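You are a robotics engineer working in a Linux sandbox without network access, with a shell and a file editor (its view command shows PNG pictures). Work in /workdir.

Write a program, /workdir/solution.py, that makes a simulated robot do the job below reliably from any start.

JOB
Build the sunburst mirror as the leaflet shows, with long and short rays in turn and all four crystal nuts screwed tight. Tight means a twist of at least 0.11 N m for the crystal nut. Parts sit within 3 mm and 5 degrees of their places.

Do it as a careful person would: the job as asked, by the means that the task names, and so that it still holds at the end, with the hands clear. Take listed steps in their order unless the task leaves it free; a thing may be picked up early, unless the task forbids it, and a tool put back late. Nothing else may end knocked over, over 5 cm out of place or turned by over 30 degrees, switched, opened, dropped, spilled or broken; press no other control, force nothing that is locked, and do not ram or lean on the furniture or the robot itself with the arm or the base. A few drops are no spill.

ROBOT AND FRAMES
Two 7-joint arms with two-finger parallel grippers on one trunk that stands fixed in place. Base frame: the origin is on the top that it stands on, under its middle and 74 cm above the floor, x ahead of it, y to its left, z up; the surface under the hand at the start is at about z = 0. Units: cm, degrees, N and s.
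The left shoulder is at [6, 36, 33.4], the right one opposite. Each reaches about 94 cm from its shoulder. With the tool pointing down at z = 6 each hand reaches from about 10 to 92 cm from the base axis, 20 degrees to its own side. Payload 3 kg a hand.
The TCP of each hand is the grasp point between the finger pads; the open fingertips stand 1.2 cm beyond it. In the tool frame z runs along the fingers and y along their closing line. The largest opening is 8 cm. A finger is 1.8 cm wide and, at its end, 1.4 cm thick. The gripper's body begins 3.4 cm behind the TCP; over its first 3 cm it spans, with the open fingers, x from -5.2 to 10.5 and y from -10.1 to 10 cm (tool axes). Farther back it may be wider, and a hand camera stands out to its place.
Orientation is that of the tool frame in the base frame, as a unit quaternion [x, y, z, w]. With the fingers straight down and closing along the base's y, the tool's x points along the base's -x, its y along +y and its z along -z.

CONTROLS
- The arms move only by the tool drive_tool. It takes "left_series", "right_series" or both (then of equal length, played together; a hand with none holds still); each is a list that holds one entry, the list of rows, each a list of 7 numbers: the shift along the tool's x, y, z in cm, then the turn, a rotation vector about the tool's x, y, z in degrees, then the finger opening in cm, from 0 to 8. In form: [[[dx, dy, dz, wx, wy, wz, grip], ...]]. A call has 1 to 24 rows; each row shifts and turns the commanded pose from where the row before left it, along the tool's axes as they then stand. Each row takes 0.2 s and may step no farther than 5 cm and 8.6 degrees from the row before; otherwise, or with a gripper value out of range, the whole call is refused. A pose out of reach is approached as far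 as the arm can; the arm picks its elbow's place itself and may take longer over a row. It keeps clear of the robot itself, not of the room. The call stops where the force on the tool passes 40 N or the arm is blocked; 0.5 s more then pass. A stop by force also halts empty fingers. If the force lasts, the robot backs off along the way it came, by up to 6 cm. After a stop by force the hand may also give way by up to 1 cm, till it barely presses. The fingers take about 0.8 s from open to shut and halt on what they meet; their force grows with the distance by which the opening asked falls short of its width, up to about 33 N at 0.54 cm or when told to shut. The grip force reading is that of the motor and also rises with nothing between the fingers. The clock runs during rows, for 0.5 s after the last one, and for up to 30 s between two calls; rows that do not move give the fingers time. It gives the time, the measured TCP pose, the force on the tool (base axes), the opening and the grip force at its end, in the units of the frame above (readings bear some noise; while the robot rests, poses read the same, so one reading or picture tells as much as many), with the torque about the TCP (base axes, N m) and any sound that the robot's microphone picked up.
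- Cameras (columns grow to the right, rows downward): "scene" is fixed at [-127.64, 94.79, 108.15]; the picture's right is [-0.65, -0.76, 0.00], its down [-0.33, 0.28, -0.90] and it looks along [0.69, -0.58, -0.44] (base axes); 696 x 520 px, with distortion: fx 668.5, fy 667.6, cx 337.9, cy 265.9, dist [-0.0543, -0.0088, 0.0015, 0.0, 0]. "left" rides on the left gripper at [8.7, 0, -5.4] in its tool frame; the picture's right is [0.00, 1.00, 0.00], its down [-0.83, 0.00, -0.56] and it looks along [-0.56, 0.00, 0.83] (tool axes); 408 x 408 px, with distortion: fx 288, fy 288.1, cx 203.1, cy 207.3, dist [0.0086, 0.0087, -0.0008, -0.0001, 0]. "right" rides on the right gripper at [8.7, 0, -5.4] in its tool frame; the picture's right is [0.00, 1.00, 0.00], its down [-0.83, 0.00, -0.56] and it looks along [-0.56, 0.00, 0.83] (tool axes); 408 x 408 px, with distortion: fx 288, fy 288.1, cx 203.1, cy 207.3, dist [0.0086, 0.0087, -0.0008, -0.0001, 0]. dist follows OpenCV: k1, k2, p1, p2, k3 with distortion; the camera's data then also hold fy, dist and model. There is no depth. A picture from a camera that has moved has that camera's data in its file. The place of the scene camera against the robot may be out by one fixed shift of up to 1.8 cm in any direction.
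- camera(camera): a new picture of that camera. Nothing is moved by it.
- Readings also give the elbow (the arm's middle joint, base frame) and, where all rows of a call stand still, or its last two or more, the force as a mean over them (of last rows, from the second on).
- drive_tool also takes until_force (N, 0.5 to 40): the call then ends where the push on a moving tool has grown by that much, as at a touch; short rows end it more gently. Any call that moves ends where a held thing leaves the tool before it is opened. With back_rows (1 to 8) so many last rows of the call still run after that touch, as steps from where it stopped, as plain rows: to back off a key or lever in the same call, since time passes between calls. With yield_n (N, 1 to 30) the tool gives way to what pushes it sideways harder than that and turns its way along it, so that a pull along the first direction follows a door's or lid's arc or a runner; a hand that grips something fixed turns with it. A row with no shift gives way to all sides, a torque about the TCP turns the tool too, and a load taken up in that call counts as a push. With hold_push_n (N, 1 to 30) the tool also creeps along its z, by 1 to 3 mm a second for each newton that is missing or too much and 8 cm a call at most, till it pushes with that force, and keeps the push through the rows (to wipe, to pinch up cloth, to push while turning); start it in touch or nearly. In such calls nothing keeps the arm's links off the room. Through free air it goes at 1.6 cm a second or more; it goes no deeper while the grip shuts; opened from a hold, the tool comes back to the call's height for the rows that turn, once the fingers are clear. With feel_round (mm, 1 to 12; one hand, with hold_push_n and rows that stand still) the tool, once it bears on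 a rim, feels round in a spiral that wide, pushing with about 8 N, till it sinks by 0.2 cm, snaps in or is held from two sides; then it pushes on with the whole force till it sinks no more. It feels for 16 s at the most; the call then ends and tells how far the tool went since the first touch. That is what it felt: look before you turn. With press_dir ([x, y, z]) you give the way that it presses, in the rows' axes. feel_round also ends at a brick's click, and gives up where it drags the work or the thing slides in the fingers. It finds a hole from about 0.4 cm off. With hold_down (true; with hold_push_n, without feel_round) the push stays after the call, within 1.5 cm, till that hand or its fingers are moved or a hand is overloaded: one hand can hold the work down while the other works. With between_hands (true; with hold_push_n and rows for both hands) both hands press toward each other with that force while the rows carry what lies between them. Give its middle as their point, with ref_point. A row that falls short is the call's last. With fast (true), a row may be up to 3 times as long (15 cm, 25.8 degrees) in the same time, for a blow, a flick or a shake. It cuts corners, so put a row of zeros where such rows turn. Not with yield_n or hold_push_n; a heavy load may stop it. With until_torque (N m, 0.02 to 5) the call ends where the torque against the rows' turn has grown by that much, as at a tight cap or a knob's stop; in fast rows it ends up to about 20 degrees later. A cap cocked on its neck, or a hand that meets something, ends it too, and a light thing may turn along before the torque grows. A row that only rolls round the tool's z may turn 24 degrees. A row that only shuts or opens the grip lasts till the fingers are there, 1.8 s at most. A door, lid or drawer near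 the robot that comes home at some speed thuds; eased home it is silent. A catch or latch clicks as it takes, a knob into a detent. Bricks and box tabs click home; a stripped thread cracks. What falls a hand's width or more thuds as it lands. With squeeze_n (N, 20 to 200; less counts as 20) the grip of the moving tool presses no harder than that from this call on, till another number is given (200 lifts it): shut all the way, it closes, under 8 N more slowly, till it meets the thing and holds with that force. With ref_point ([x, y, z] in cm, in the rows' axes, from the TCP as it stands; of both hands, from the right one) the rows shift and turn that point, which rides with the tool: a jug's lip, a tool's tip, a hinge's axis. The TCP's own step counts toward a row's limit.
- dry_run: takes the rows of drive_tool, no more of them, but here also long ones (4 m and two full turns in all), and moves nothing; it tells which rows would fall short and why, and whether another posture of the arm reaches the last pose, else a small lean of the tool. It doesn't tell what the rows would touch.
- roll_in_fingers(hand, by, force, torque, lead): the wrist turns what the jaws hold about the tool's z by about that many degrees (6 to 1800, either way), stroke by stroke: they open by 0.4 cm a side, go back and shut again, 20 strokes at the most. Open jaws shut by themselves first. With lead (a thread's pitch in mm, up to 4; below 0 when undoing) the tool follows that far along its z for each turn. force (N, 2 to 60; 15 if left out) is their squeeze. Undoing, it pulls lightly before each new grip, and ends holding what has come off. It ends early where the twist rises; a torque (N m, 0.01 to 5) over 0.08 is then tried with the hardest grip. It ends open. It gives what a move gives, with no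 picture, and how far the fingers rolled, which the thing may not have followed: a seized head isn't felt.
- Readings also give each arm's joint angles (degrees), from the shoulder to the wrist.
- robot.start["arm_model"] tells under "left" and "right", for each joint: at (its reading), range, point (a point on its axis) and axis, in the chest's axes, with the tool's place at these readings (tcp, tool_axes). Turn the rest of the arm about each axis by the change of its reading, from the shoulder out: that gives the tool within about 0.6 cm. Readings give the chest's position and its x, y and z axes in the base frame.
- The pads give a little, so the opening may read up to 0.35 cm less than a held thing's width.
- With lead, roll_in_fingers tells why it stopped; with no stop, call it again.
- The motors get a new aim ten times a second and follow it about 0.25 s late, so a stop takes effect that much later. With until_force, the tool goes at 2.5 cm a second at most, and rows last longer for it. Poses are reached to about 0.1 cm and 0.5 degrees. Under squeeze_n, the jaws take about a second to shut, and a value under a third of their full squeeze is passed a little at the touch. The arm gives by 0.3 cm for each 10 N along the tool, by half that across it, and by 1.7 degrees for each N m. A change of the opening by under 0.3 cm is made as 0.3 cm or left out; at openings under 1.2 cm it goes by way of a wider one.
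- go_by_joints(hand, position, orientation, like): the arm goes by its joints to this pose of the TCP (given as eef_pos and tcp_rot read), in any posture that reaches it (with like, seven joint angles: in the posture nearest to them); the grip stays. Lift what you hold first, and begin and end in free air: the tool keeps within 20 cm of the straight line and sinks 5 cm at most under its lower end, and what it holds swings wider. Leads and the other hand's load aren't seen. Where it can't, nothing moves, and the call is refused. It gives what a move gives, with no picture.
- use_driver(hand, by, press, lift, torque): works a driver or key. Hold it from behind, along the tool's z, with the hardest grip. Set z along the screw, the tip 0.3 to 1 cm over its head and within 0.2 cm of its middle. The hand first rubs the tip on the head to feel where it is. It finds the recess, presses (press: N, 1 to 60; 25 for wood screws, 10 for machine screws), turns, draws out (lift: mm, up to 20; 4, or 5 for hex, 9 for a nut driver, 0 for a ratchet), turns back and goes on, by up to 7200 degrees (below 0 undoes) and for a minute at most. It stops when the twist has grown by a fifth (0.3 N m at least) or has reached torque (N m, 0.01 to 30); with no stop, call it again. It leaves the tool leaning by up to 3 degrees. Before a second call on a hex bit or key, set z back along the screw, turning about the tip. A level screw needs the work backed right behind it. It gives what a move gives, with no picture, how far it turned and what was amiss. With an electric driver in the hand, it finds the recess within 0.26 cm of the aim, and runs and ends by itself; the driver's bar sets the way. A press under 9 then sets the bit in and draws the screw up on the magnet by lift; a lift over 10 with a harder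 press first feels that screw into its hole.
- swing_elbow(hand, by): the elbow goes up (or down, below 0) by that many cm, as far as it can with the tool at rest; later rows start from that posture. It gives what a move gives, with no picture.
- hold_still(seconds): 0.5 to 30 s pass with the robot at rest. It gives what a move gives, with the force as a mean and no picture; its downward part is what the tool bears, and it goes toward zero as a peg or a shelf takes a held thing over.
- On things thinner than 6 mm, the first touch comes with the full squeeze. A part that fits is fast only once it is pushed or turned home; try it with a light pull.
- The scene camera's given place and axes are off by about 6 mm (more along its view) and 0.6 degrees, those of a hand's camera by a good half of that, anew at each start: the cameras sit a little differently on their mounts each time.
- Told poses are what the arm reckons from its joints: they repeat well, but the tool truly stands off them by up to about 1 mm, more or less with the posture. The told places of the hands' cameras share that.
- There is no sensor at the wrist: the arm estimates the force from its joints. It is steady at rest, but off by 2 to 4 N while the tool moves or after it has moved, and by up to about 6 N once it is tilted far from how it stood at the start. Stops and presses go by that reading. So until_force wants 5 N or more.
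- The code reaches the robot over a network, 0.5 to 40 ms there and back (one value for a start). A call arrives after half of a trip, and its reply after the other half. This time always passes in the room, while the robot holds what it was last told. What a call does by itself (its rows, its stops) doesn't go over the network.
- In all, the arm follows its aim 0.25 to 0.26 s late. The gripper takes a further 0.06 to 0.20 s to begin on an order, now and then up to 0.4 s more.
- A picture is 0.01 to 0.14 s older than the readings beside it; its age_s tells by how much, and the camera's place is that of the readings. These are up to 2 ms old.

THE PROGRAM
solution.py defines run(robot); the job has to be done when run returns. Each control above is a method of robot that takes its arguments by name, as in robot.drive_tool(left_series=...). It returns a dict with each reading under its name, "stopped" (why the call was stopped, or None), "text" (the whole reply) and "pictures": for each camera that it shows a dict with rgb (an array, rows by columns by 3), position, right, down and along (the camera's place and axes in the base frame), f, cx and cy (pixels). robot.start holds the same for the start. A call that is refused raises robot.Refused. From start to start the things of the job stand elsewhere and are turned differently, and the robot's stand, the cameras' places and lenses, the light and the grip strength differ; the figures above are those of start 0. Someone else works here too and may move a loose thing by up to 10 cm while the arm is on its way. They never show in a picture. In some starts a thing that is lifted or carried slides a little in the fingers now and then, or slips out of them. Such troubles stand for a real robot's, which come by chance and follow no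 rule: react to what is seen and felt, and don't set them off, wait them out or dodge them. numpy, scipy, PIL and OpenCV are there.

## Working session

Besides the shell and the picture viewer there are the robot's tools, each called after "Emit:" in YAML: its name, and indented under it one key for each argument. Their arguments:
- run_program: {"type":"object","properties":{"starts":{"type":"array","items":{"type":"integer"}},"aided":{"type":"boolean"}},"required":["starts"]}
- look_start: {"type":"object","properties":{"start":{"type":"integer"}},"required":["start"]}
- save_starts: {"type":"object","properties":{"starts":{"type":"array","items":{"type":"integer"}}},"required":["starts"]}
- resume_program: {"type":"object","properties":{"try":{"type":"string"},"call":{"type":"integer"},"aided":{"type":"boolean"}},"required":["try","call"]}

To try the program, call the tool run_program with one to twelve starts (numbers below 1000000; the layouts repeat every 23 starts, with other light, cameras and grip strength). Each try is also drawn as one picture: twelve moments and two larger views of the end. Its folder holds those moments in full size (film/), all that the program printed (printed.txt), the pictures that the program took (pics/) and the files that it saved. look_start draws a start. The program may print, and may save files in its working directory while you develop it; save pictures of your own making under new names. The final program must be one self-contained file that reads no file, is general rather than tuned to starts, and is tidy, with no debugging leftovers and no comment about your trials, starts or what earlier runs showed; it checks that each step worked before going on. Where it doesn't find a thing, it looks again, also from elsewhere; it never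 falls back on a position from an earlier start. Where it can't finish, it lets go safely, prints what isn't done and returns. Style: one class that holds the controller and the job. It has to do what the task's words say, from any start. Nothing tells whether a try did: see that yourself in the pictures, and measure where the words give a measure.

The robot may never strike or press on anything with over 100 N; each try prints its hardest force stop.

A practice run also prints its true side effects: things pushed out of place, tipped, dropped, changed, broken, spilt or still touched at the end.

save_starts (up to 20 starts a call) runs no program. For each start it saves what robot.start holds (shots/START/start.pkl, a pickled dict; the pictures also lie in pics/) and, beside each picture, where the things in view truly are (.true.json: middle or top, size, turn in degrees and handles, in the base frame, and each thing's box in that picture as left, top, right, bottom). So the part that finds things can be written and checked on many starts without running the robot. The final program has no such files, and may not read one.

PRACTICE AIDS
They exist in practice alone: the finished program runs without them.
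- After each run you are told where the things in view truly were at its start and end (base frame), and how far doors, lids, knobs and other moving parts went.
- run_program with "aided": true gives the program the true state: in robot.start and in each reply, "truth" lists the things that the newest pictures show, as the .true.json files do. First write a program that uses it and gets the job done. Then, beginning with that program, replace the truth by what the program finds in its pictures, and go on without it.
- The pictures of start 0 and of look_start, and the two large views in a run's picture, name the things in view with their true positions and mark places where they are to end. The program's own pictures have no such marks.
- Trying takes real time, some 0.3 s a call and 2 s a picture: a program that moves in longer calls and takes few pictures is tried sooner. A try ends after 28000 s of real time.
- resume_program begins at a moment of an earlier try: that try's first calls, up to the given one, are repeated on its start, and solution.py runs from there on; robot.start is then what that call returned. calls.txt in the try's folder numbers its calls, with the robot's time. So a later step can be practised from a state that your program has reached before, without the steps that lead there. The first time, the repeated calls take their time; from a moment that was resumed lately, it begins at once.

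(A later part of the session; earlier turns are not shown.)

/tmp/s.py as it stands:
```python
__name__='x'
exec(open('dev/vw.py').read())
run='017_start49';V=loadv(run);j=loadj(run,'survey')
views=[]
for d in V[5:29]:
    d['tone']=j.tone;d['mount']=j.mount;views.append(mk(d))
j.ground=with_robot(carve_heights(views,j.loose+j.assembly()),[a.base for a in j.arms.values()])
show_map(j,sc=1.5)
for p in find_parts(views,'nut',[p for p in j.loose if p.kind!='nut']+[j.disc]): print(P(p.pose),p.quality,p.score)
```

```bash
cd /workdir && for d in runs/026_*; do echo $d $(ls $d | tr '\n' ' '); done; ls dev; cat dev/wrap.py; cat dev/exp8.py; cat dev/mk8.py; cat build.py
```

```text
runs/026_start100 calls.txt dev.log film.png printed.txt solution.py state_end_647.pkl state_last_646.pkl views.pkl
runs/026_start102 calls.txt dev.log film.png printed.txt solution.py state_end_631.pkl state_last_630.pkl views.pkl
runs/026_start103 calls.txt dev.log film.png printed.txt solution.py state_end_645.pkl state_last_644.pkl views.pkl
runs/026_start105 calls.txt dev.log film.png printed.txt solution.py state_end_642.pkl state_last_641.pkl views.pkl
runs/026_start106 calls.txt dev.log film.png printed.txt solution.py state_end_773.pkl state_last_769.pkl
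runs/026_start108 calls.txt dev.log film.png printed.txt solution.py state_end_780.pkl state_last_776.pkl
runs/026_start111 calls.txt dev.log film.png printed.txt solution.py state_end_808.pkl state_last_804.pkl
runs/026_start114 calls.txt dev.log film.png printed.txt solution.py state_end_1171.pkl state_last_1170.pkl
runs/026_start115 calls.txt dev.log film.png printed.txt solution.py state_end_1068.pkl state_last_1064.pkl
runs/026_start116 calls.txt dev.log film.png printed.txt solution.py state_end_1089.pkl state_last_1085.pkl
runs/026_start120 calls.txt dev.log film.png printed.txt solution.py state_end_1050.pkl state_last_1046.pkl
runs/026_start121 calls.txt dev.log film.png printed.txt solution.py state_end_1108.pkl state_last_1107.pkl
ba.py
c1.py
e1.py
e2.py
e3.py
e4.py
exp8.py
geo.py
geo2.py
geo3.py
inject.py
m1.py
m2.py
m3.py
m4.py
m5.py
m6.py
m7.py
m8.py
mk6.py
mk8.py
mv.py
nutv.py
off.py
p1.py
pres.py
refit.py
reg.py
show.py
sim.py
stat.py
stray.py
t1.py
t2.py
t3.py
t4.py
t5.py
vis0.py
vw.py
wrap.py
xlib.py
zoom.py


# ================= development wrapper =================
import pickle, time, traceback, os
np.set_printoptions(precision=2, suppress=True, linewidth=200)
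LOG = open('dev.log', 'w'); VIEWS = []; JOB = [None]; DEPTH = [0]
def say(*a):
    j = JOB[0]
    print('%6.1f' % j.reading['time'], '  ' * DEPTH[0] + ' '.join(str(x) for x in a), file=LOG, flush=True)
def P(T): return '(%.2f,%.2f,%.2f y%.1f t%.1f)' % (*T[:3, 3], yaw_of(T), tilt_of(T))
def S(x):
    if isinstance(x, np.ndarray) and x.shape == (4, 4): return P(x)
    if isinstance(x, SimpleNamespace): return '%s%s' % (x.kind, P(x.pose)) if hasattr(x, 'kind') else 'v%s' % getattr(x, 'number', '?')
    if isinstance(x, np.ndarray) and x.size > 20: return 'arr'
    if isinstance(x, (list, tuple)): return '[' + ' '.join(map(S, x[:8])) + ']'
    return str(x)
def trace(name):
    f = getattr(SunburstBuilder, name)
    def g(self, *a, **k):
        say(name, *map(S, a)); DEPTH[0] += 1; t = time.process_time()
        try: r = f(self, *a, **k)
        finally: DEPTH[0] -= 1
        t = time.process_time() - t
        if r is not None and r is not True or t > 9: say('<' + name, S(r), 'cpu%.0f' % t)
        return r
    setattr(SunburstBuilder, name, g)
for n in TRACED:
    if hasattr(SunburstBuilder, n): trace(n)
_call = SunburstBuilder.call
def call(self, control, **k):
    _call(self, control, **k); r = self.reading; s = self.side; JOB[0].calls += 1
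    note = r['stopped'] or ''
    if control not in ('drive_tool', 'go_by_joints', 'hold_still', 'swing_elbow') or 'out of reach' in r['text'] or k.get('feel_round'):
        note += ' | ' + ' '.join(l for l in r['text'].split('\n') if not l.startswith(('left_', 'right_', 'chest', 'head', 'time', 'right joints', 'left joints')))
    say('.%d %s' % (JOB[0].calls, control[:5]), len(k[s + '_series'][0]) if control == 'drive_tool' else '', P(self.hand), 'w%.2f' % self.width, 'F', r[s + '_force'], 'T', r[s + '_wrist_torque'][2], 'q', np.round(r[s + '_joint angles']).astype(int)[[1, 2, 3, 4, 6]], note)
SunburstBuilder.call = call
_look = SunburstBuilder.look
def look(self):
    v = _look(self); v.number = len(VIEWS); JOB[0].calls += 1
    VIEWS.append(dict(pic=PIC[0]['pictures'][self.side], hand=v.hand, opening=v.opening, mount=self.mount, tone=self.tone, fits=[], truth=PIC[0].get('truth'), time=self.reading['time'],
                      held=self.held and SimpleNamespace(**vars(self.held)), disc=self.disc and self.disc.pose, fitted=[SimpleNamespace(**vars(p)) for p in self.fitted], loose=[SimpleNamespace(**vars(p)) for p in self.loose]))
    say('look v%d' % v.number, )
    return v
SunburstBuilder.look = look
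_fit = fit_edges
def fit_edges(views, kind, start, *a, **k):
    f = _fit(views, kind, start, *a, **k); who = sys._getframe(1).f_code.co_name
    if who not in ('fit_rough', 'calibrate') or sys._getframe(2).f_code.co_name in ('<genexpr>', 'calibrate_close') and (who == 'calibrate' or a[0][5] == 8):
        say('fit', kind, 'q%.2f n%d' % (f.quality, f.count), 'd', offset(start, f.pose), P(f.pose), '' if f.mount is None else offset(np.eye(4), f.mount))
        for v in views: VIEWS[v.number]['fits'].append((kind, f.pose, f.quality, who))
    return f
import sys
PIC = [None]
def checkpoint(job, name):
    state = {k: v for k, v in vars(job).items() if k not in ('robot', 'reading') and not callable(v)}
    pickle.dump(state, open('state_%s_%d.pkl' % (name, job.calls), 'wb')); say('CHECKPOINT', name, job.calls)
def run(robot):
    class Proxy:
        def __getattr__(s, n): return getattr(robot, n)
        def camera(s, **k): PIC[0] = robot.camera(**k); return PIC[0]
    job = SunburstBuilder.__new__(SunburstBuilder)
    if RESUME:
        vars(job).update(pickle.loads(RESUME)); job.robot = Proxy(); job.reading = robot.start
    else:
        job.__init__(Proxy()); job.calls = 0
    JOB[0] = job
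    try: main(job)
    except Exception:
        say(traceback.format_exc()); print(traceback.format_exc().strip().split('\n')[-1][:120])
    finally:
        print('t', job.reading['time'], 'fitted', len(job.fitted), 'cpu %.0f' % time.process_time())
        pickle.dump(VIEWS, open('views.pkl', 'wb'))
        if job.ground is not None: checkpoint(job, 'end')
def drag_trial(j,ray,touch,shift,variant):
    fine,pre,stride,op={0:(0,.25,1.,0),1:(1,.14,.4,0),2:(1,.14,1.,0),3:(1,.07,.4,0),4:(1,.14,.4,.6),5:(1,.25,.4,0)}[variant]
    ev=[]
    def note(tag):
        s=j.reading['stopped'] or ''
        if 'limit at' in s: ev.append(tag+s.split('limit at ')[1].split(' ')[0])
        elif s and tag!='L': ev.append(tag+'u')
    if not j.approach([(True,touch@pose(z=3),touch,shift@touch)],op): return None
    j.move(raised(touch,1.3),2.)
    if fine: j.lower(raised(touch,.75));note('A')
    pressed=not j.lower(touch,.1 if fine else .25);note('L');z=j.hand[2,3]-touch[2,3]
    start=raised(j.hand,-pre*pressed);j.move(start);note('P');f0=j.reading[j.side+'_force'][2]
    j.move(shift@start,stride,until_force=20. if variant==0 else 15.);note('D');f1=j.reading[j.side+'_force'][2]
    went=(j.hand-touch)[:2,3];j.move(raised(j.hand,3))
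    return ev,z,f0,f1,went
def drag_mode(j,rng):
    for kind in GEM_AT:
        for _ in range(3):
            ray=min((p for p in j.loose if p.kind==kind),key=j.effort)
            if j.pick(ray): break
        ray.rolled=1;j.park();ray.rolled=0;ray.stray=False;home=ray.pose
        if not any(ray is p for p in j.loose): continue
        for n in range(26):
            variant=[0,1,2,3,4,5,1,3][n%8];H=j.obstacles([ray])
            for _ in range(200):
                pitch=rng.choice([0,10,10,-10,22,32]);yaw=polar(j.arm,ray.pose@pose(x=3))[1]+rng.uniform(-40,40)
                touch=pose(*carry(ray.pose,(2.3,0,RAY_TOP-.4)),yaw,pitch)@pose(-.9*np.sign(pitch),0,1.2)
                shift=pose(*carry(pose(yaw=rng.uniform(0,360)),[4,0,0]))
                if distance(shift@ray.pose,home)<6 and j.is_free(through(touch@pose(z=6),touch,shift@touch),H,.6) and not grown(H,.5)[map_cells(carry(shift,footprint(ray)))].any(): break
            else: break
            r=drag_trial(j,ray,touch,shift,variant)
            if r is None: continue
            before=ray.pose;ev,z,f0,f1,went=r
            v=j.look_down_on(pose(*went)@before,14)
            if v is None: break
            c=[fit_rough(v,kind,s) for s in find_rays(v,kind) if distance(s,pose(*went/2)@before)<4.5]
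            if not c or max(f.quality for f in c)<.6: say('LOST');break
            ray.pose=levelled(max(c,key=lambda f:f.quality).pose)
            got=(carry(ray.pose,[2.3,0,0])-carry(before,[2.3,0,0]))@shift[:3,3]/4
            say('DRAG var',variant,'pitch',pitch,'dir %.0f'%wrap(np.degrees(np.arctan2(shift[1,3],shift[0,3]))-yaw),'z %.2f f0 %.0f f1 %.0f went %.1f got %.1f turn %.0f'%(z,f0,f1,np.linalg.norm(went),got,wrap(yaw_of(ray.pose)-yaw_of(before))),'ev',','.join(ev))
def topple(j,rng,over):
    H=j.obstacles();room=room_around(j.ground>0);near=rng.uniform()<.5
    for _ in range(3000):
        if over: xy=carry(j.disc.pose@pose(yaw=rng.uniform(0,360)),[rng.uniform(3,12),0,0])[:2];z=7.5+rng.uniform(0,.7)
        else:
            xy=from_polar(j.arm,rng.uniform(30,60),rng.uniform(-80,80),0)[:2,3];z=4.2
            if near and room[map_cells(np.r_[xy,0])]>8: continue
        tip=15 if over else 38
        goal=pose(*xy,z,polar(j.arm,pose(*xy))[1]+rng.uniform(-40,40),rng.choice([-tip*.75,tip]),rng.uniform(-15,15))
        if j.is_free([goal,raised(goal,4)],H,3.4,j.cargo()) and j.approach([(True,goal)]): break
        if j.slipped: break
    say('DROP',P(j.hand@j.held.grip))
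    j.set_fingers(3.6);place=j.hand@j.held.grip;j.held=None;j.move(raised(j.hand,4),2.);j.search(place)
def nut_mode(j,rng,over,end):
    last=lambda:[p for p in j.loose if p.kind.endswith('nut')][-1]
    while j.reading['time']<end and KIT['nut']:
        try:
            if not j.held:
                if not j.all_known(): j.search(j.hand)
                if not j.pick(min((p for p in j.loose if p.kind.endswith('nut')),key=j.effort)): continue
            j.mirages=[];j.missed=[];t=j.reading['time'];topple(j,rng,over);p=last()
            say('FOUND',p.kind,P(p.pose),'disc',P(np.linalg.solve(j.disc.pose,p.pose)))
            for n in range(12):
                if not j.all_known(): j.search(j.hand)
                if j.pick(last()):
                    if holds_well(j.held): say('RECOVERED',n,'%.0f s'%(j.reading['time']-t));break
                    say('PARK',j.held.kind,P(j.held.grip),'w%.2f'%j.width);j.park()
            else: raise RuntimeError('too many')
        except RuntimeError as e:
            say('FAILED',e)
            if j.held: j.withdraw()
            if j.all_known():
                p=last();j.loose=without(j.loose,p);j.ground=np.maximum(j.ground,heights_of([p]))
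            KIT['nut']-=1
def main(j):
    key=tuple(round(float(x),2) for x in j.robot.start['pictures']['scene']['position'])
    seed,mode=MODES[key];rng=np.random.default_rng(seed);say('MODE',mode);print('MODE',mode)
    try:
        if mode=='over':
            j.lacking=lambda:[k for k,n in dict(KIT,nut=0).items() if sum(p.kind==k for p in j.fitted)<n];j.tighten_nuts=lambda:None
            j.build();nut_mode(j,rng,True,1650)
        else:
            j.choose_arm();j.survey();j.calibrate_close();j.spot=levelled(j.disc.pose)
            drag_mode(j,rng) if mode=='drag' else nut_mode(j,rng,False,1200)
    finally:
        if j.ground is not None: checkpoint(j,'last')
        j.withdraw()
import sys,pickle
modes={}
for a in sys.argv[1:]:
    s,m=a.split(':');st=pickle.load(open(f'shots/{s}/start.pkl','rb'))
    modes[tuple(round(float(x),2) for x in st['pictures']['scene']['position'])]=(int(s),m)
open('dev/m8.py','w').write('MODES=%r\n'%modes+open('dev/exp8.py').read())
import sys,glob,base64,zlib
s=''.join(open(f).read() for f in sorted(glob.glob('src/[a-z]_*.py')))
if len(sys.argv)>1:
    s+='\n\nimport base64,zlib\nRESUME=%s\n'%('zlib.decompress(base64.b64decode(%r))'%base64.b64encode(zlib.compress(open(sys.argv[2],'rb').read())) if len(sys.argv)>2 else None)
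    s+="TRACED='survey search find_disc calibrate_close recognise free_up clear_away pick park draw_out slide_disc choose_spot put_in line_up add rise check_seated turn_nut tighten turn_to roll_over dismiss close_on search_around take_strays inspect measure_held sink'.split()\n"
    s+=open('dev/wrap.py').read()+open('dev/%s.py'%sys.argv[1]).read()
open('solution.py','w').write(s);compile(s,'solution.py','exec')
```

```bash
cd /workdir && cat src/a_geometry.py src/e_arm.py; cat dev/vw.py dev/mv.py dev/stray.py L.sh ev.py
```

```text
"""Build the sunburst mirror with one arm and its hand camera.

The arm nearest to the backing disc does the work. It calibrates its camera on
the disc, surveys the table, slides the disc to a spot where the whole sunburst
is within reach, and then follows the leaflet: long rays, short rays, mirror,
bezel, nuts. Every part is looked at before it is taken, in the hand, and after
it has been put in.

Lengths are in cm and angles in degrees. Poses are 4 x 4 matrices. The "hand
frame" has its origin at the TCP, z up the fingers, y along their closing line
and x pointing away from the camera.
"""
import itertools
from types import SimpleNamespace

import cv2
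import numpy as np
from scipy import ndimage
from scipy.spatial import KDTree
from scipy.spatial.transform import Rotation

# ------------------------------------------------------------------ geometry

HAND_TO_TOOL = np.diag([-1.0, 1.0, -1.0, 1.0])


def pose(x=0.0, y=0.0, z=0.0, yaw=0.0, pitch=0.0, roll=0.0):
    matrix = np.eye(4)
    matrix[:3, :3] = Rotation.from_euler("ZYX", [yaw, pitch, roll], degrees=True).as_matrix()
    matrix[:3, 3] = x, y, z
    return matrix


def nudge(step):
    """Pose from a shift and a rotation vector."""
    matrix = np.eye(4)
    matrix[:3, :3] = cv2.Rodrigues(np.radians(np.asarray(step[3:6], float)))[0]
    matrix[:3, 3] = step[:3]
    return matrix


def offset(start, end):
    """Shift and rotation vector that lead from one pose to another, in the first one's axes."""
    matrix = np.linalg.solve(start, end)
    return np.r_[matrix[:3, 3], Rotation.from_matrix(matrix[:3, :3]).as_rotvec(degrees=True)]


def raised(matrix, height):
    return pose(z=height) @ matrix


def levelled(matrix, z=0.0):
    return pose(*matrix[:2, 3], z, yaw_of(matrix))


def carry(matrix, points):
    return np.asarray(points) @ matrix[:3, :3].T + matrix[:3, 3]


def yaw_of(matrix):
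    return np.degrees(np.arctan2(matrix[1, 0], matrix[0, 0]))


def tilt_of(matrix):
    return np.degrees(np.arccos(np.clip(matrix[2, 2], -1, 1)))


def distance(one, other):
    """Horizontal distance between two poses."""
    return np.linalg.norm(one[:2, 3] - other[:2, 3])


def is_near(one, other, length, angle):
    step = offset(one, other)
    return np.linalg.norm(step[:3]) <= length and np.linalg.norm(step[3:]) <= angle


def wrap(angle, period=360.0):
    return (angle + period / 2) % period - period / 2


def ring(radius, z, count=24, x=0.0, y=0.0, phase=0.0):
    angles = np.radians(phase + np.arange(count) * 360 / count)
    return np.stack([x + radius * np.cos(angles), y + radius * np.sin(angles), np.full(count, z)], 1)


def box(xs, ys, zs):
    return np.array(list(itertools.product(xs, ys, zs)), float)


def prism(profile, count=24, x=0.0, y=0.0, phase=0.0):
    """Corners of a turned body, given as (radius, z) pairs."""
    return np.vstack([ring(radius, z, count, x, y, phase) for radius, z in profile])


# ------------------------------------------------------------------- the arm

WRIST_STRETCH = 17.0    # how much farther than its last joint the hand turns when the elbow helps
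WRIST = prism(((9, 17), (9, 28)), 12)


def arm_model(start, side):
    model, chest = start["arm_model"][side], pose(*start["chest position"])
    chest[:3, :3] = np.array(start["chest axes"]).T
    axes = np.array(model["axis"]) @ chest[:3, :3].T
    axes /= np.linalg.norm(axes, axis=1, keepdims=True)
    tool = pose(*model["tcp"])
    tool[:3, :3] = np.array(model["tool_axes"]).T
    points = carry(chest, model["point"])
    return SimpleNamespace(at=np.array(model["at"]), limits=np.array(model["range"]), points=points, axes=axes,
                           hand=chest @ tool @ HAND_TO_TOOL, base=pose(*points[0, :2]), sense=np.sign(axes[0, 2]))


def forward(arm, joints):
    """The hand's pose and the joints' points and axes."""
    turn, shift, points, axes = np.eye(3), np.zeros(3), [], []
    for point, axis, angle in zip(arm.points, arm.axes, np.radians(joints - arm.at)):
        points.append(turn @ point + shift)
        axes.append(turn @ axis)
        turn = turn @ cv2.Rodrigues(axis * angle)[0]
        shift = points[-1] - turn @ point
    hand = np.eye(4)
    hand[:3, :3], hand[:3, 3] = turn @ arm.hand[:3, :3], turn @ arm.hand[:3, 3] + shift
    return hand, np.array(points), np.array(axes)


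def polar(arm, hand):
    """A hand's pose as (radius, bearing, z, yaw against the bearing, pitch, roll) about the arm's base."""
    x, y, z = hand[:3, 3] - arm.base[:3, 3]
    yaw, pitch, roll = Rotation.from_matrix(hand[:3, :3]).as_euler("ZYX", degrees=True)
    bearing, middle = np.degrees(np.arctan2(y, x)), -arm.sense * arm.limits[6].mean()
    return np.array([np.hypot(x, y), bearing, z, middle + wrap(yaw - bearing - middle), pitch, roll])


def from_polar(arm, radius, bearing, z, yaw=0.0, pitch=0.0, roll=0.0):
    return arm.base @ pose(yaw=bearing) @ pose(radius, 0, z, yaw, pitch, roll)


def solve_joints(arm, hand):
    """Joint angles with the elbow upright that bring the hand to a pose, or None."""
    radius, bearing, _, yaw, _, _ = polar(arm, hand)
    joints = np.array([arm.sense * bearing, radius - 20, 0, np.clip(200 - 1.5 * radius, 60, 165), 0, 35,
                       -arm.sense * yaw])
    for _ in range(25):
        reached, points, axes = forward(arm, joints)
        miss = np.r_[hand[:3, 3] - reached[:3, 3], 20 * cv2.Rodrigues(hand[:3, :3] @ reached[:3, :3].T)[0][:, 0]]
        if np.linalg.norm(miss) < 0.02:
            slack = np.array([-3, -3, 0, -4, -3, -3, WRIST_STRETCH + 1])
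            return joints if (abs(joints - arm.limits.mean(1)) <= np.ptp(arm.limits, axis=1) / 2 + slack).all() else None
        slopes = np.vstack([np.cross(axes, reached[:3, 3] - points).T, 20 * axes.T]) * [1, 1, 0, 1, 1, 1, 1]
        step = np.degrees(slopes.T @ np.linalg.solve(slopes @ slopes.T + 0.5 * np.eye(6), miss))
        joints = joints + step * min(1, 25 / abs(step).max())
    return None


def hand_points(opening):
    """Points on the outside of the hand."""
    fingers = box((-0.9, 0, 0.9), opening / 2 + np.array([0, 0.7, 1.4]), [-1.2])
    shanks = box((-1.0, 1.0), [opening / 2 + 2.6], [2.5])
    return np.vstack([fingers, fingers * [1, -1, 1], shanks, shanks * [1, -1, 1],
                      box((-3.0, 0, 3.0), np.linspace(-10, 10, 11), (3.5, 9.5)),
                      box((-10.5, -8.5, -6.5), (-2.2, 0, 2.2), (3.5, 8.5)), box([5.2], (-2.2, 0, 2.2), (3.9, 8.5)),
                      ring(5.5, 13, 8)])


def wrist_points(arm, hand):
    """Points in space around the wrist, which stands off from the hand toward the arm's base."""
    outward = (hand[:3, 3] - arm.base[:3, 3]) * [1, 1, 0]
    return carry(hand, WRIST) - 3 * outward / np.linalg.norm(outward)


def underside(kind):
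    """Points on the bottom of a part."""
    if kind in GEM_AT:
        return box(np.linspace(RAY_START, GEM_AT[kind] + 0.8, 12), (-0.7, 0.7), [0])
    radius = max(abs(corners[:, 0]).max() for corners in solids(kind))
    return np.vstack([ring(radius, 0, 8 + 4 * round(radius)), ring(radius / 2, 0, 12)])


def footprint(part):
    return carry(part.pose, underside(part.kind))


def runs_into(points, part, margin):
    """Whether some of the points come within a margin of a part that lies on the table."""
    low = points[points[:, 2] < max(corners[:, 2].max() for corners in solids(part.kind)) + 0.3]
    return len(low) > 0 and KDTree(footprint(part)[:, :2]).query(low[:, :2])[0].min() < margin


def straight(start, end, step=1.0):
    """Poses along a straight move, without its start."""
    change = offset(start, end)
    count = int(max(np.linalg.norm(change[:3]) / step, np.linalg.norm(change[3:]) / (4 * step))) + 1
    return [start @ nudge(change * (index + 1) / count) for index in range(count)]


def through(*stops, step=1.0):
    """Poses along straight moves through stops, without the first."""
    return [place for start, end in zip(stops, stops[1:]) for place in straight(start, end, step)]


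def swing(arm, stops):
    """Poses along a move round the arm's base through polar stops, without its start."""
    path = []
    for start, end in zip(stops, stops[1:]):
        size = abs(end - start) * [1, max(start[0], end[0]) / 57, 1, 0.3, 0.3, 0.3]
        if size.max() > 1e-6:
            path += [from_polar(arm, *stop) for stop in np.linspace(start, end, int(np.linalg.norm(size)) + 2)[1:]]
    return path

exec(open('dev/off.py').read())
def loadv(run):
    import glob
    d=glob.glob('runs/'+run+'*')[0] if not os.path.isdir('runs/'+run) else 'runs/'+run
    return pickle.load(open(d+'/views.pkl','rb'))
import os
def mk(d):
    v=make_view(d['pic'],d['hand'],d['opening']);set_mount(v,d['mount']);classify(v,d['tone'] if d['tone'] is not None else table_tone([v]));v.rgb=np.asarray(d['pic']['rgb']);v.d=d
    return v
if __name__=='__main__':
    V=loadv(sys.argv[1]);ims=[];raw='raw' in sys.argv;sc=2
    idx=[int(a) for a in sys.argv[2:] if a.lstrip('-').isdigit()]
    for i in idx:
        v=mk(V[i]);im=draw(v,[] if raw else [(k,P) for k,P,q,w in V[i]['fits']],sc,not raw)
        cv2.putText(im,'v%d'%i,(8,24),0,.8,(255,0,0),2);ims.append(im)
    n=len(ims);mont(ims,'v/a.png',2 if n<=4 else 3 if n<=9 else 4,1 if n<=2 else .75 if n<=4 else .6 if n<=9 else .45)
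def loadj(run,name='end'):
    f=sorted(glob.glob('runs/%s/state_%s_*.pkl'%(run,name)))[-1]
    j=SunburstBuilder.__new__(SunburstBuilder);vars(j).update(pickle.load(open(f,'rb')));j.reading={};return j
def sethand(j,T):
    j.reading=dict(j.reading);j.reading[j.side+'_eef_pos']=T[:3,3];j.reading[j.side+'_tcp_rot']=Rotation.from_matrix((T@HAND_TO_TOOL)[:3,:3]).as_quat()
    j.reading[j.side+'_joint angles']=solve_joints(j.arm,T);j.reading[j.side+'_width']=2.4
def P(T): return '(%.2f,%.2f,%.2f y%.1f t%.1f)' % (*T[:3, 3], yaw_of(T), tilt_of(T))
def show_map(j,out='v/a.png',sc=2):
    H=np.maximum(j.ground,heights_of(j.loose+j.assembly()))
    im=cv2.applyColorMap(np.uint8(np.clip(np.sqrt(H)*45,0,255)),cv2.COLORMAP_TURBO)[...,::-1].copy();im[H==0]=255;im[H>=TALL]=60
    im[(H>0)&(j.ground==0)]=(200,0,200)
    if j.spot is not None:
        r,c=map_cells(j.spot[:3,3]);cv2.circle(im,(int(c),int(r)),int(WORK_ROOM/CELL),(0,160,0),1)
    r,c=map_cells(j.arm.base[:3,3]);cv2.circle(im,(int(c),int(r)),4,(255,0,0),-1)
    im=im[60:420,max(0,c-300):c+300][::-1,::-1].copy()
    if out: mont([im],out,1,sc)
    return im
__name__='x'
exec(open('dev/vw.py').read())
ims=[]
for a in sys.argv[1:]:
    r,ts=a.split(':');V=loadv(r)
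    for t in ts.split(','):
        i=int(t) if t[0]!='t' else next(k for k,d in enumerate(V) if d['time']>=float(t[1:]))
        v=mk(V[i]);im=draw(v,[] if os.environ.get('RAW') else [(k,P_) for k,P_,q,w in sorted(V[i]['fits'],key=lambda f:-f[2])[:2]],2,False)
        cv2.putText(im,'%s v%d'%(r[-2:],i),(8,24),0,.8,(255,0,0),2);ims.append(im)
n=len(ims);mont(ims,'v/a.png',2 if n<=4 else 3 if n<=9 else 4,1 if n<=2 else .75 if n<=4 else .6 if n<=9 else .45)
"""stray.py RUN:i,j,k:kind ... : run the stray finder on saved views"""
__name__='x'
exec(open('dev/vw.py').read())
ims=[]
for a in sys.argv[1:]:
    r,idx,kind=a.split(':');V=loadv(r);kind=kind.replace('_',' ')
    if idx[0]=='t': i=next(k for k,d in enumerate(V) if d['time']>float(idx[1:]));idx=[i,i+1,i+2]
    else: idx=list(map(int,idx.split(',')))
    vs=[mk(V[i]) for i in idx];e=V[idx[0]];v=vs[0]
    for p in e['fitted']: p.pose=e['disc']@p.seat
    mid=pose(*(v.camera[:3,3]+v.camera[:3,2]*(-v.camera[2,3]/v.camera[2,2]))[:2])
    t=time.time();pts=find_landmarks(vs,kind,mid,e['fitted']+e['loose']);t1=time.time()-t
    parts=[stray_at(vs,kind,p) for p in pts[:12]]
    print(a,idx,'%.1fs %.1fs'%(t1,time.time()-t),len(pts))
    for p,q in zip(pts,parts): print('   ',p.round(1),q.kind,P(q.pose),'q%.2f'%q.quality, [roll_of(w,q) for w in vs] if kind in GEM_AT else '')
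    best=max(parts,key=lambda p:p.quality) if parts else None
    ims.append(draw(v,[(best.kind,best.pose)] if best else [],2,False))
n=len(ims);mont(ims,'v/a.png',2 if n<=4 else 3,.75 if n<=4 else .6)
#!/bin/bash
# L.sh RUN t0 t1 [width]
sed -E 's/ +/ /g; s/-0\. /0 /g; s/ 0\. / 0 /g' runs/$1/dev.log | awk -v a=$2 -v b=$3 '$1+0>=a&&$1+0<=b' | cut -c1-${4:-190}
"""short event list of a run: only the unusual things"""
import sys,re
for r in sys.argv[1:]:
    print('==',r);out=[]
    for l in open(f'runs/{r}/dev.log'):
        l=re.sub(' +',' ',l.strip());t=l.split(' ')[0]
        m=re.match(r'[\d.]+ (<?\w+)(.*)',l)
        if m and m[1] in('park','search','draw_out','slide_disc','find_disc','survey','rise','free_up','add','tighten','turn_over'):
            out.append(m[1][:5]+('' if m[1]!='add' else m[2][1])+'@%d'%float(t))
        elif m and m[1][0]=='<' and m[2].startswith(' False') and m[1] not in('<pick','<line_up'): out.append('!'+m[1][1:8])
        elif 'passed its limit' in l: out.append('F'+re.search(r'limit at (\d+)',l)[1])
        elif 'blocked' in l: out.append('BLK')
    print(re.sub(r'(add\w@\d+ )(?:add\w@\d+ )+(add\w@\d+)',r'\1.. \2',' '.join(out)))
```

```bash
cd /workdir && for d in runs/025_* runs/026_*; do echo $d $(grep -m1 MODE $d/dev.log) $(grep -c DROP $d/dev.log); done; ./L.sh 026_start116 1370 1660 170 | grep -v " fit \| \.[0-9]* \(drive\|go_by\|hold_\)" | head -90
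```

```text
runs/025_start100 0.0 MODE drag 0
runs/025_start106 0.0 MODE table 3
runs/025_start111 0.0 MODE table 2
runs/026_start100 0.0 MODE drag 0
runs/026_start102 0.0 MODE drag 0
runs/026_start103 0.0 MODE drag 0
runs/026_start105 0.0 MODE drag 0
runs/026_start106 0.0 MODE table 9
runs/026_start108 0.0 MODE table 7
runs/026_start111 0.0 MODE table 12
runs/026_start114 0.0 MODE over 7
runs/026_start115 0.0 MODE over 10
runs/026_start116 0.0 MODE over 8
runs/026_start120 0.0 MODE over 9
runs/026_start121 0.0 MODE over 3
1372.0 look v202
1373.8 .871 swing (46.60,8.54,22.11 y47.9 t25.0) w8.00 F [0.8, -1.0, -1.7] T 0.05 q [ 35 29 87 -14 9] | right hand out of reach, approached as far as the arm can: row 1 s
1376.5 look v203
1378.9 .875 swing (51.31,3.83,21.92 y81.1 t24.9) w8.00 F [1.2, -1.3, 0.0] T 0.03 q [ 29 15 94 -21 -26] | right hand out of reach, approached as far as the arm can: row 1 
1382.6 look v204
1382.6 take_strays [v202 v203 v204] (43.14,4.93,-0.03 y38.6 t0.0)
1382.6 <search None cpu22
1382.6 FOUND lying nut (48.91,11.70,0.20 y-20.4 t0.1) disc (8.68,1.67,0.24 y-59.1 t0.1)
1382.6 pick lying nut(48.91,11.70,0.20 y-20.4 t0.1)
1382.6 turn_to (48.91,11.70,0.20 y-20.4 t0.1)
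1382.6 free_up lying nut(48.91,11.70,0.20 y-20.4 t0.1)
1382.6 <free_up False cpu0
1390.0 free_up lying nut(48.91,11.70,0.20 y-20.4 t0.1)
1390.0 <free_up False cpu0
1390.0 dismiss lying nut(48.91,11.70,0.20 y-20.4 t0.1)
1390.0 search (48.91,11.70,0.20 y-20.4 t0.1)
1390.0 search_around (48.91,11.70,0.20 y-20.4 t0.1)
1393.5 look v205
1397.5 look v206
1402.0 look v207
1402.0 take_strays [v205 v206 v207] (48.91,11.70,0.20 y-20.4 t0.1)
1402.0 <pick False cpu7
1402.0 pick lying nut(44.81,-0.52,2.38 y-17.7 t0.1)
1402.0 turn_to (44.81,-0.52,2.38 y-17.7 t0.1)
1402.0 free_up lying nut(44.81,-0.52,2.38 y-17.7 t0.1)
1402.0 <free_up False cpu0
1409.9 recognise lying nut(44.81,-0.52,2.38 y-17.7 t0.1)
1409.9 look v208
1409.9 dismiss lying nut(44.81,-0.52,2.38 y-17.7 t0.1)
1409.9 search (44.81,-0.52,2.38 y-17.7 t0.1)
1409.9 search_around (44.81,-0.52,2.38 y-17.7 t0.1)
1413.2 look v209
1416.6 look v210
1421.5 look v211
1421.5 take_strays [v209 v210 v211] (44.81,-0.52,2.38 y-17.7 t0.1)
1421.5 <recognise False cpu6
1421.5 <pick False cpu6
1421.5 pick lying nut(51.12,-4.42,0.33 y-49.4 t0.3)
1421.5 turn_to (51.12,-4.42,0.33 y-49.4 t0.3)
1429.2 recognise lying nut(51.12,-4.42,0.33 y-49.4 t0.3)
1429.2 look v212
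1429.2 dismiss lying nut(51.12,-4.42,0.33 y-49.4 t0.3)
1429.2 search (51.12,-4.42,0.33 y-49.4 t0.3)
1429.2 search_around (51.12,-4.42,0.33 y-49.4 t0.3)
1434.8 look v213
1438.5 look v214
1443.2 look v215
1443.2 take_strays [v213 v214 v215] (51.12,-4.42,0.33 y-49.4 t0.3)
1443.2 <recognise False cpu6
1443.2 <pick False cpu6
1443.2 pick lying nut(54.75,6.71,0.24 y-4.0 t0.1)
1443.2 turn_to (54.75,6.71,0.24 y-4.0 t0.1)
1449.8 recognise lying nut(54.75,6.71,0.24 y-4.0 t0.1)
1449.8 look v216
1449.8 dismiss lying nut(54.75,6.71,0.24 y-4.0 t0.1)
1449.8 search (54.75,6.71,0.24 y-4.0 t0.1)
1449.8 search_around (54.75,6.71,0.24 y-4.0 t0.1)
1453.6 look v217
1457.2 look v218
1461.9 look v219
1461.9 take_strays [v217 v218 v219] (54.75,6.71,0.24 y-4.0 t0.1)
1461.9 <recognise False cpu6
1461.9 <pick False cpu6
1461.9 pick lying nut(44.67,-0.50,2.53 y62.3 t0.2)
1461.9 turn_to (44.67,-0.50,2.53 y62.3 t0.2)
1461.9 free_up lying nut(44.67,-0.50,2.53 y62.3 t0.2)
1461.9 <free_up False cpu0
1470.0 recognise lying nut(44.67,-0.50,2.53 y62.3 t0.2)
1470.0 look v220
1470.0 dismiss lying nut(44.67,-0.50,2.53 y62.3 t0.2)
1470.0 search (44.67,-0.50,2.53 y62.3 t0.2)
1470.0 search_around (44.67,-0.50,2.53 y62.3 t0.2)
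1473.4 look v221
1476.6 look v222
1481.6 look v223
1481.6 take_strays [v221 v222 v223] (44.67,-0.50,2.53 y62.3 t0.2)
1481.6 <recognise False cpu6
1481.6 <pick False cpu6
1481.6 pick lying nut(51.35,8.14,0.56 y-22.9 t0.1)
1481.6 turn_to (51.35,8.14,0.56 y-22.9 t0.1)
1481.6 free_up lying nut(51.35,8.14,0.56 y-22.9 t0.1)
1481.6 draw_out lying nut(51.35,8.14,0.56 y-22.9 t0.1) (51.36,8.15,3.52 y21.8 t0.0) (6.06,3.50,0.00 y0.0 t0.0)
1489.4 recognise lying nut(51.35,8.14,0.56 y-22.9 t0.1)
1489.4 look v224
1489.4 dismiss lying nut(51.35,8.14,0.56 y-22.9 t0.1)
1489.4 search (51.35,8.14,0.56 y-22.9 t0.1)
1489.4 search_around (51.35,8.14,0.56 y-22.9 t0.1)
1492.7 look v225
1496.4 look v226
1503.2 look v227
```

```bash
cd /workdir && ./L.sh 026_start116 1503 1700 150 | grep -v " fit \|look v\|search\|turn_to\|take_strays\|<pick\|<recog" | awk '!/ \.[0-9]* (drive|go_by|hold_|swing)/ || /limit|push on|grown|touch/' | head -70; ./L.sh 026_start116 1355 1372 150 | grep DROP
```

```text
1503.2 pick lying nut(44.47,10.33,0.34 y-30.7 t0.2)
1503.2 free_up lying nut(44.47,10.33,0.34 y-30.7 t0.2)
1503.2 <free_up False cpu0
1508.8 free_up lying nut(44.47,10.33,0.34 y-30.7 t0.2)
1508.8 <free_up False cpu0
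1508.8 dismiss lying nut(44.47,10.33,0.34 y-30.7 t0.2)
1523.0 pick lying nut(47.33,16.46,0.04 y69.3 t0.3)
1523.0 free_up lying nut(47.33,16.46,0.04 y69.3 t0.3)
1523.0 draw_out lying nut(47.33,16.46,0.04 y69.3 t0.3) (47.32,16.45,3.00 y52.5 t0.0) (-7.07,7.07,0.00 y0.0 t0.0)
1531.7 recognise lying nut(47.33,16.46,0.04 y69.3 t0.3)
1531.7 dismiss lying nut(47.33,16.46,0.04 y69.3 t0.3)
1545.2 pick lying nut(44.74,-0.49,2.55 y95.8 t0.5)
1545.2 free_up lying nut(44.74,-0.49,2.55 y95.8 t0.5)
1545.2 <free_up False cpu0
1553.5 recognise lying nut(44.74,-0.49,2.55 y95.8 t0.5)
1553.5 close_on lying nut(44.72,-0.45,2.63 y93.8 t0.6) (-0.60,0.00,1.40 y-90.0 t0.0)
1560.2 PARK lying nut (-0.02,0.60,-2.12 y90.0 t0.0) w3.17
1560.2 park
1564.3 measure_held v236
1564.3 <measure_held False cpu0
1568.4 pick lying nut(33.79,-15.49,0.00 y61.0 t0.0)
1573.6 recognise lying nut(33.79,-15.49,0.00 y61.0 t0.0)
1573.6 dismiss lying nut(33.79,-15.49,0.00 y61.0 t0.0)
1584.2 pick lying nut(33.22,-15.84,-0.06 y46.6 t0.7)
1591.5 recognise lying nut(33.22,-15.84,-0.06 y46.6 t0.7)
1591.5 close_on lying nut(33.27,-15.83,-0.13 y45.4 t1.0) (0.00,0.00,1.66 y0.0 t50.0)
1597.1 PARK nut (-0.49,0.00,-2.21 y25.1 t28.0) w1.94
1597.1 park
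1602.3 measure_held v242
1607.3 pick nut(33.08,-14.54,0.00 y85.5 t0.0)
1607.3 rise
1621.6 recognise nut(33.08,-14.54,0.00 y85.5 t0.0)
1621.6 close_on nut(32.91,-15.15,0.00 y89.8 t0.0) (0.00,0.00,2.90 y-67.5 t0.0)
1627.0 RECOVERED 11 339 s
1631.3 DROP (37.16,13.37,5.08 y107.5 t15.7)
1645.8 FOUND lying nut (36.07,21.68,0.13 y-122.5 t0.5) disc (4.91,17.53,0.14 y-161.1 t0.5)
1645.8 pick lying nut(36.07,21.68,0.13 y-122.5 t0.5)
1657.6 recognise lying nut(36.07,21.68,0.13 y-122.5 t0.5)
1657.6 dismiss lying nut(36.07,21.68,0.13 y-122.5 t0.5)
1672.7 pick lying nut(36.08,21.72,0.04 y-138.5 t0.1)
1684.9 recognise lying nut(36.08,21.72,0.04 y-138.5 t0.1)
1684.9 close_on lying nut(36.18,21.67,0.11 y-137.0 t0.7) (-0.60,0.00,1.40 y-90.0 t0.0)
1690.9 PARK lying nut (-0.00,0.60,-1.42 y90.0 t0.0) w3.13
1690.9 park
1699.7 measure_held v253
```

View /workdir/runs/026_start116/film.png

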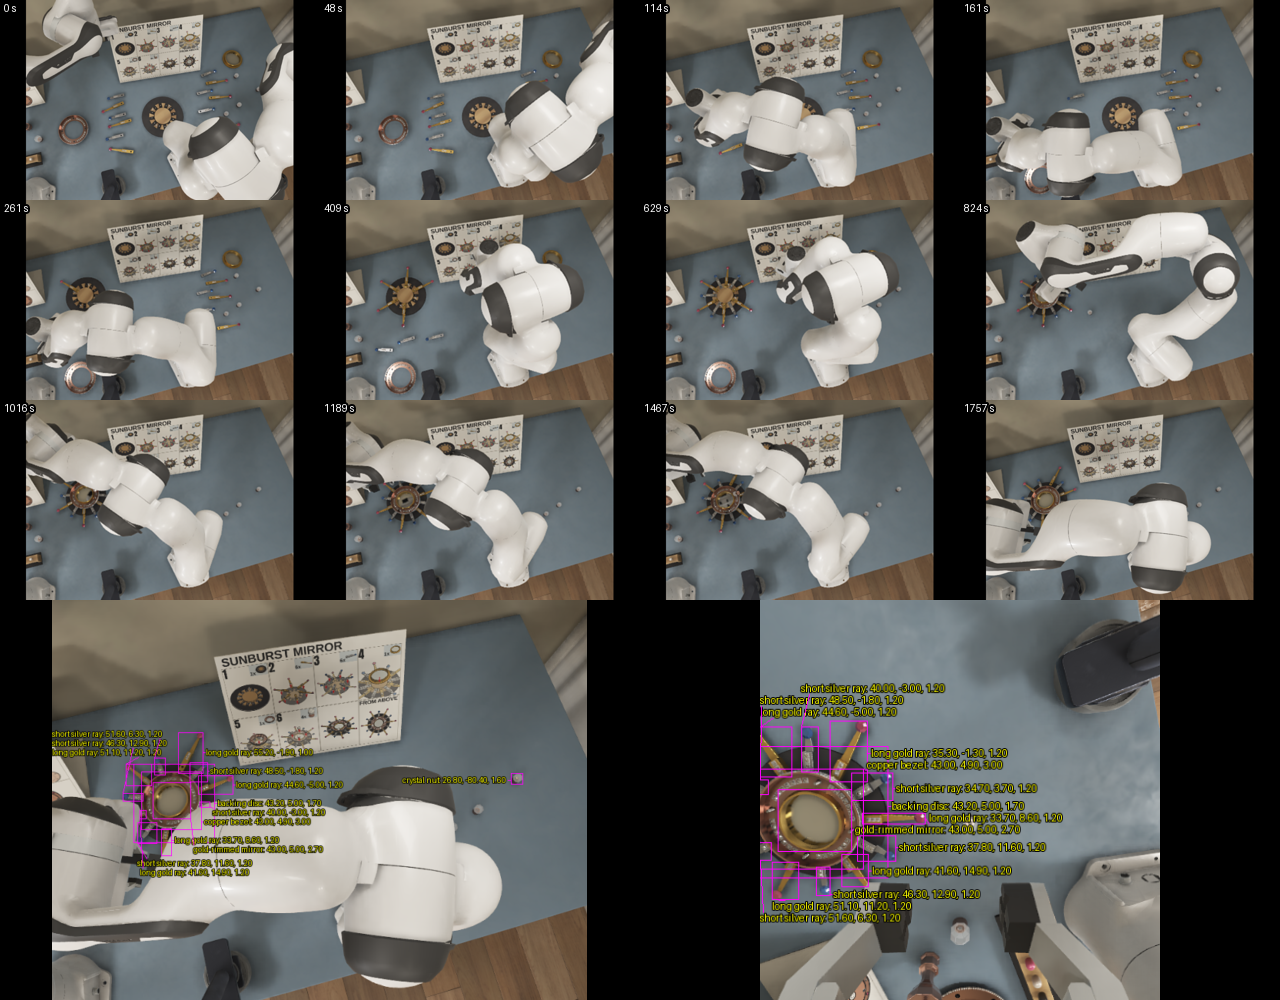

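```bash
cd /workdir && ./L.sh 026_start116 760 1372 170 | grep "close_on\|DROP\|FOUND\|RECOV\|limit\|draw_out\|inspect\|put_in\|sink\|add \|dismiss\|PARK\|FAILED" | head -70
```

```text
 781.3 close_on lying nut(63.79,11.79,0.01 y-87.1 t1.6) (-0.60,0.00,1.40 y90.0 t0.0)
 787.6 PARK lying nut (-0.02,-0.60,-1.41 y-90.0 t0.0) w3.10
 803.8 close_on lying nut(32.57,-13.71,-0.12 y41.6 t0.1) (0.00,0.00,1.66 y0.0 t50.0)
 809.4 PARK nut (-0.47,0.00,-2.19 y25.1 t28.0) w1.99
 835.1 close_on nut(31.75,-14.70,0.00 y-15.7 t0.0) (0.00,0.00,2.90 y22.5 t0.0)
 840.8 RECOVERED 4 111 s
 844.3 DROP (38.18,8.06,5.04 y3.8 t20.0)
 853.3 FOUND nut (30.52,13.77,0.00 y30.8 t0.0) disc (-4.52,17.23,0.04 y-14.7 t0.0)
 857.6 dismiss nut(30.52,13.77,0.00 y30.8 t0.0)
 878.3 close_on lying nut(31.05,13.57,0.02 y-33.0 t0.8) (-0.60,0.00,1.40 y90.0 t0.0)
 884.2 PARK lying nut (-0.03,-0.60,-1.37 y-90.0 t0.0) w3.05
 900.9 close_on lying nut(22.13,7.52,-0.08 y44.9 t0.6) (0.00,0.00,1.66 y0.0 t50.0)
 906.7 PARK nut (-0.62,0.00,-2.26 y25.1 t28.0) w1.94
 919.7 close_on nut(23.99,8.72,0.00 y115.0 t0.0) (0.00,0.00,2.90 y-22.5 t0.0)
 925.3 RECOVERED 3 84 s
 929.0 DROP (49.27,8.54,5.48 y80.9 t18.3)
 941.6 FOUND lying nut (50.02,9.57,3.50 y46.8 t0.2) disc (6.11,0.42,3.54 y1.2 t0.2)
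 950.5 close_on lying nut(50.05,9.59,3.54 y46.7 t0.2) (-0.60,0.00,1.40 y-90.0 t0.0)
 956.3 PARK lying nut (-0.02,0.60,-1.38 y90.0 t0.0) w3.16
 970.4 close_on lying nut(24.04,-1.62,-0.06 y66.1 t0.2) (0.00,0.00,1.66 y0.0 t50.0)
 976.4 PARK nut (-0.57,0.00,-2.19 y25.1 t28.0) w1.97
1001.6 close_on nut(24.86,-1.00,0.00 y15.0 t0.0) (0.00,0.00,2.90 y67.5 t0.0)
1007.5 RECOVERED 3 82 s
1010.5 DROP (46.68,-0.63,5.34 y-55.1 t21.1)
1023.4 FOUND nut (46.46,-0.97,2.73 y30.3 t1.0) disc (-3.90,-4.43,2.78 y-15.3 t1.0)
1031.9 close_on nut(46.55,-0.98,2.61 y32.6 t0.9) (0.00,0.00,2.90 y-22.5 t0.0)
1037.7 PARK nut (-0.03,0.00,-2.96 y22.5 t0.0) w1.94
1047.5 close_on nut(38.20,-15.93,0.00 y73.4 t0.0) (0.00,0.00,2.90 y-22.5 t0.0)
1053.5 RECOVERED 1 46 s
1057.4 DROP (53.01,5.27,4.86 y103.3 t13.6)
1071.5 FOUND lying nut (59.83,2.55,0.09 y112.5 t0.4) disc (7.97,-11.50,0.13 y66.9 t0.4)
1079.0 close_on lying nut(59.93,2.66,-0.02 y112.8 t0.5) (-0.60,0.00,1.40 y-90.0 t0.0)
1089.4 PARK lying nut (0.04,0.60,-1.47 y90.0 t0.0) w3.48
1105.0 close_on lying nut(33.19,-14.85,-0.12 y36.8 t0.2) (0.00,0.00,1.66 y0.0 t50.0)
1110.6 PARK nut (-0.51,0.00,-2.23 y25.1 t28.0) w1.99
1136.7 close_on nut(34.82,-15.08,0.00 y13.2 t0.0) (0.00,0.00,2.90 y22.5 t0.0)
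1142.4 RECOVERED 3 89 s
1146.6 DROP (54.86,6.97,5.32 y16.0 t16.2)
1160.4 FOUND lying nut (53.95,10.46,0.01 y133.7 t0.2) disc (9.50,-1.76,0.04 y88.1 t0.2)
1160.4 draw_out lying nut(53.95,10.46,0.01 y133.7 t0.2) (53.94,10.46,2.97 y46.7 t0.0) (7.00,0.00,0.00 y0.0 t0.0)
1190.0 draw_out lying nut(54.54,10.53,-0.00 y132.0 t0.5) (54.54,10.51,2.96 y26.4 t0.0) (4.00,0.00,0.00 y0.0 t0.0)
1230.1 close_on lying nut(57.94,10.44,0.03 y135.4 t0.7) (-0.60,0.00,1.40 y-90.0 t0.0)
1237.0 PARK lying nut (-0.02,0.60,-1.42 y90.0 t0.0) w3.06
1252.8 close_on lying nut(32.51,-13.73,-0.13 y39.7 t0.2) (0.00,0.00,1.66 y0.0 t50.0)
1258.6 PARK nut (-0.56,0.00,-2.18 y25.1 t28.0) w1.94
1282.7 close_on nut(32.05,-14.23,0.00 y75.9 t0.0) (0.00,0.00,2.90 y-67.5 t0.0)
1288.4 RECOVERED 4 146 s
1291.6 DROP (47.83,-1.74,4.96 y103.8 t17.2)
```

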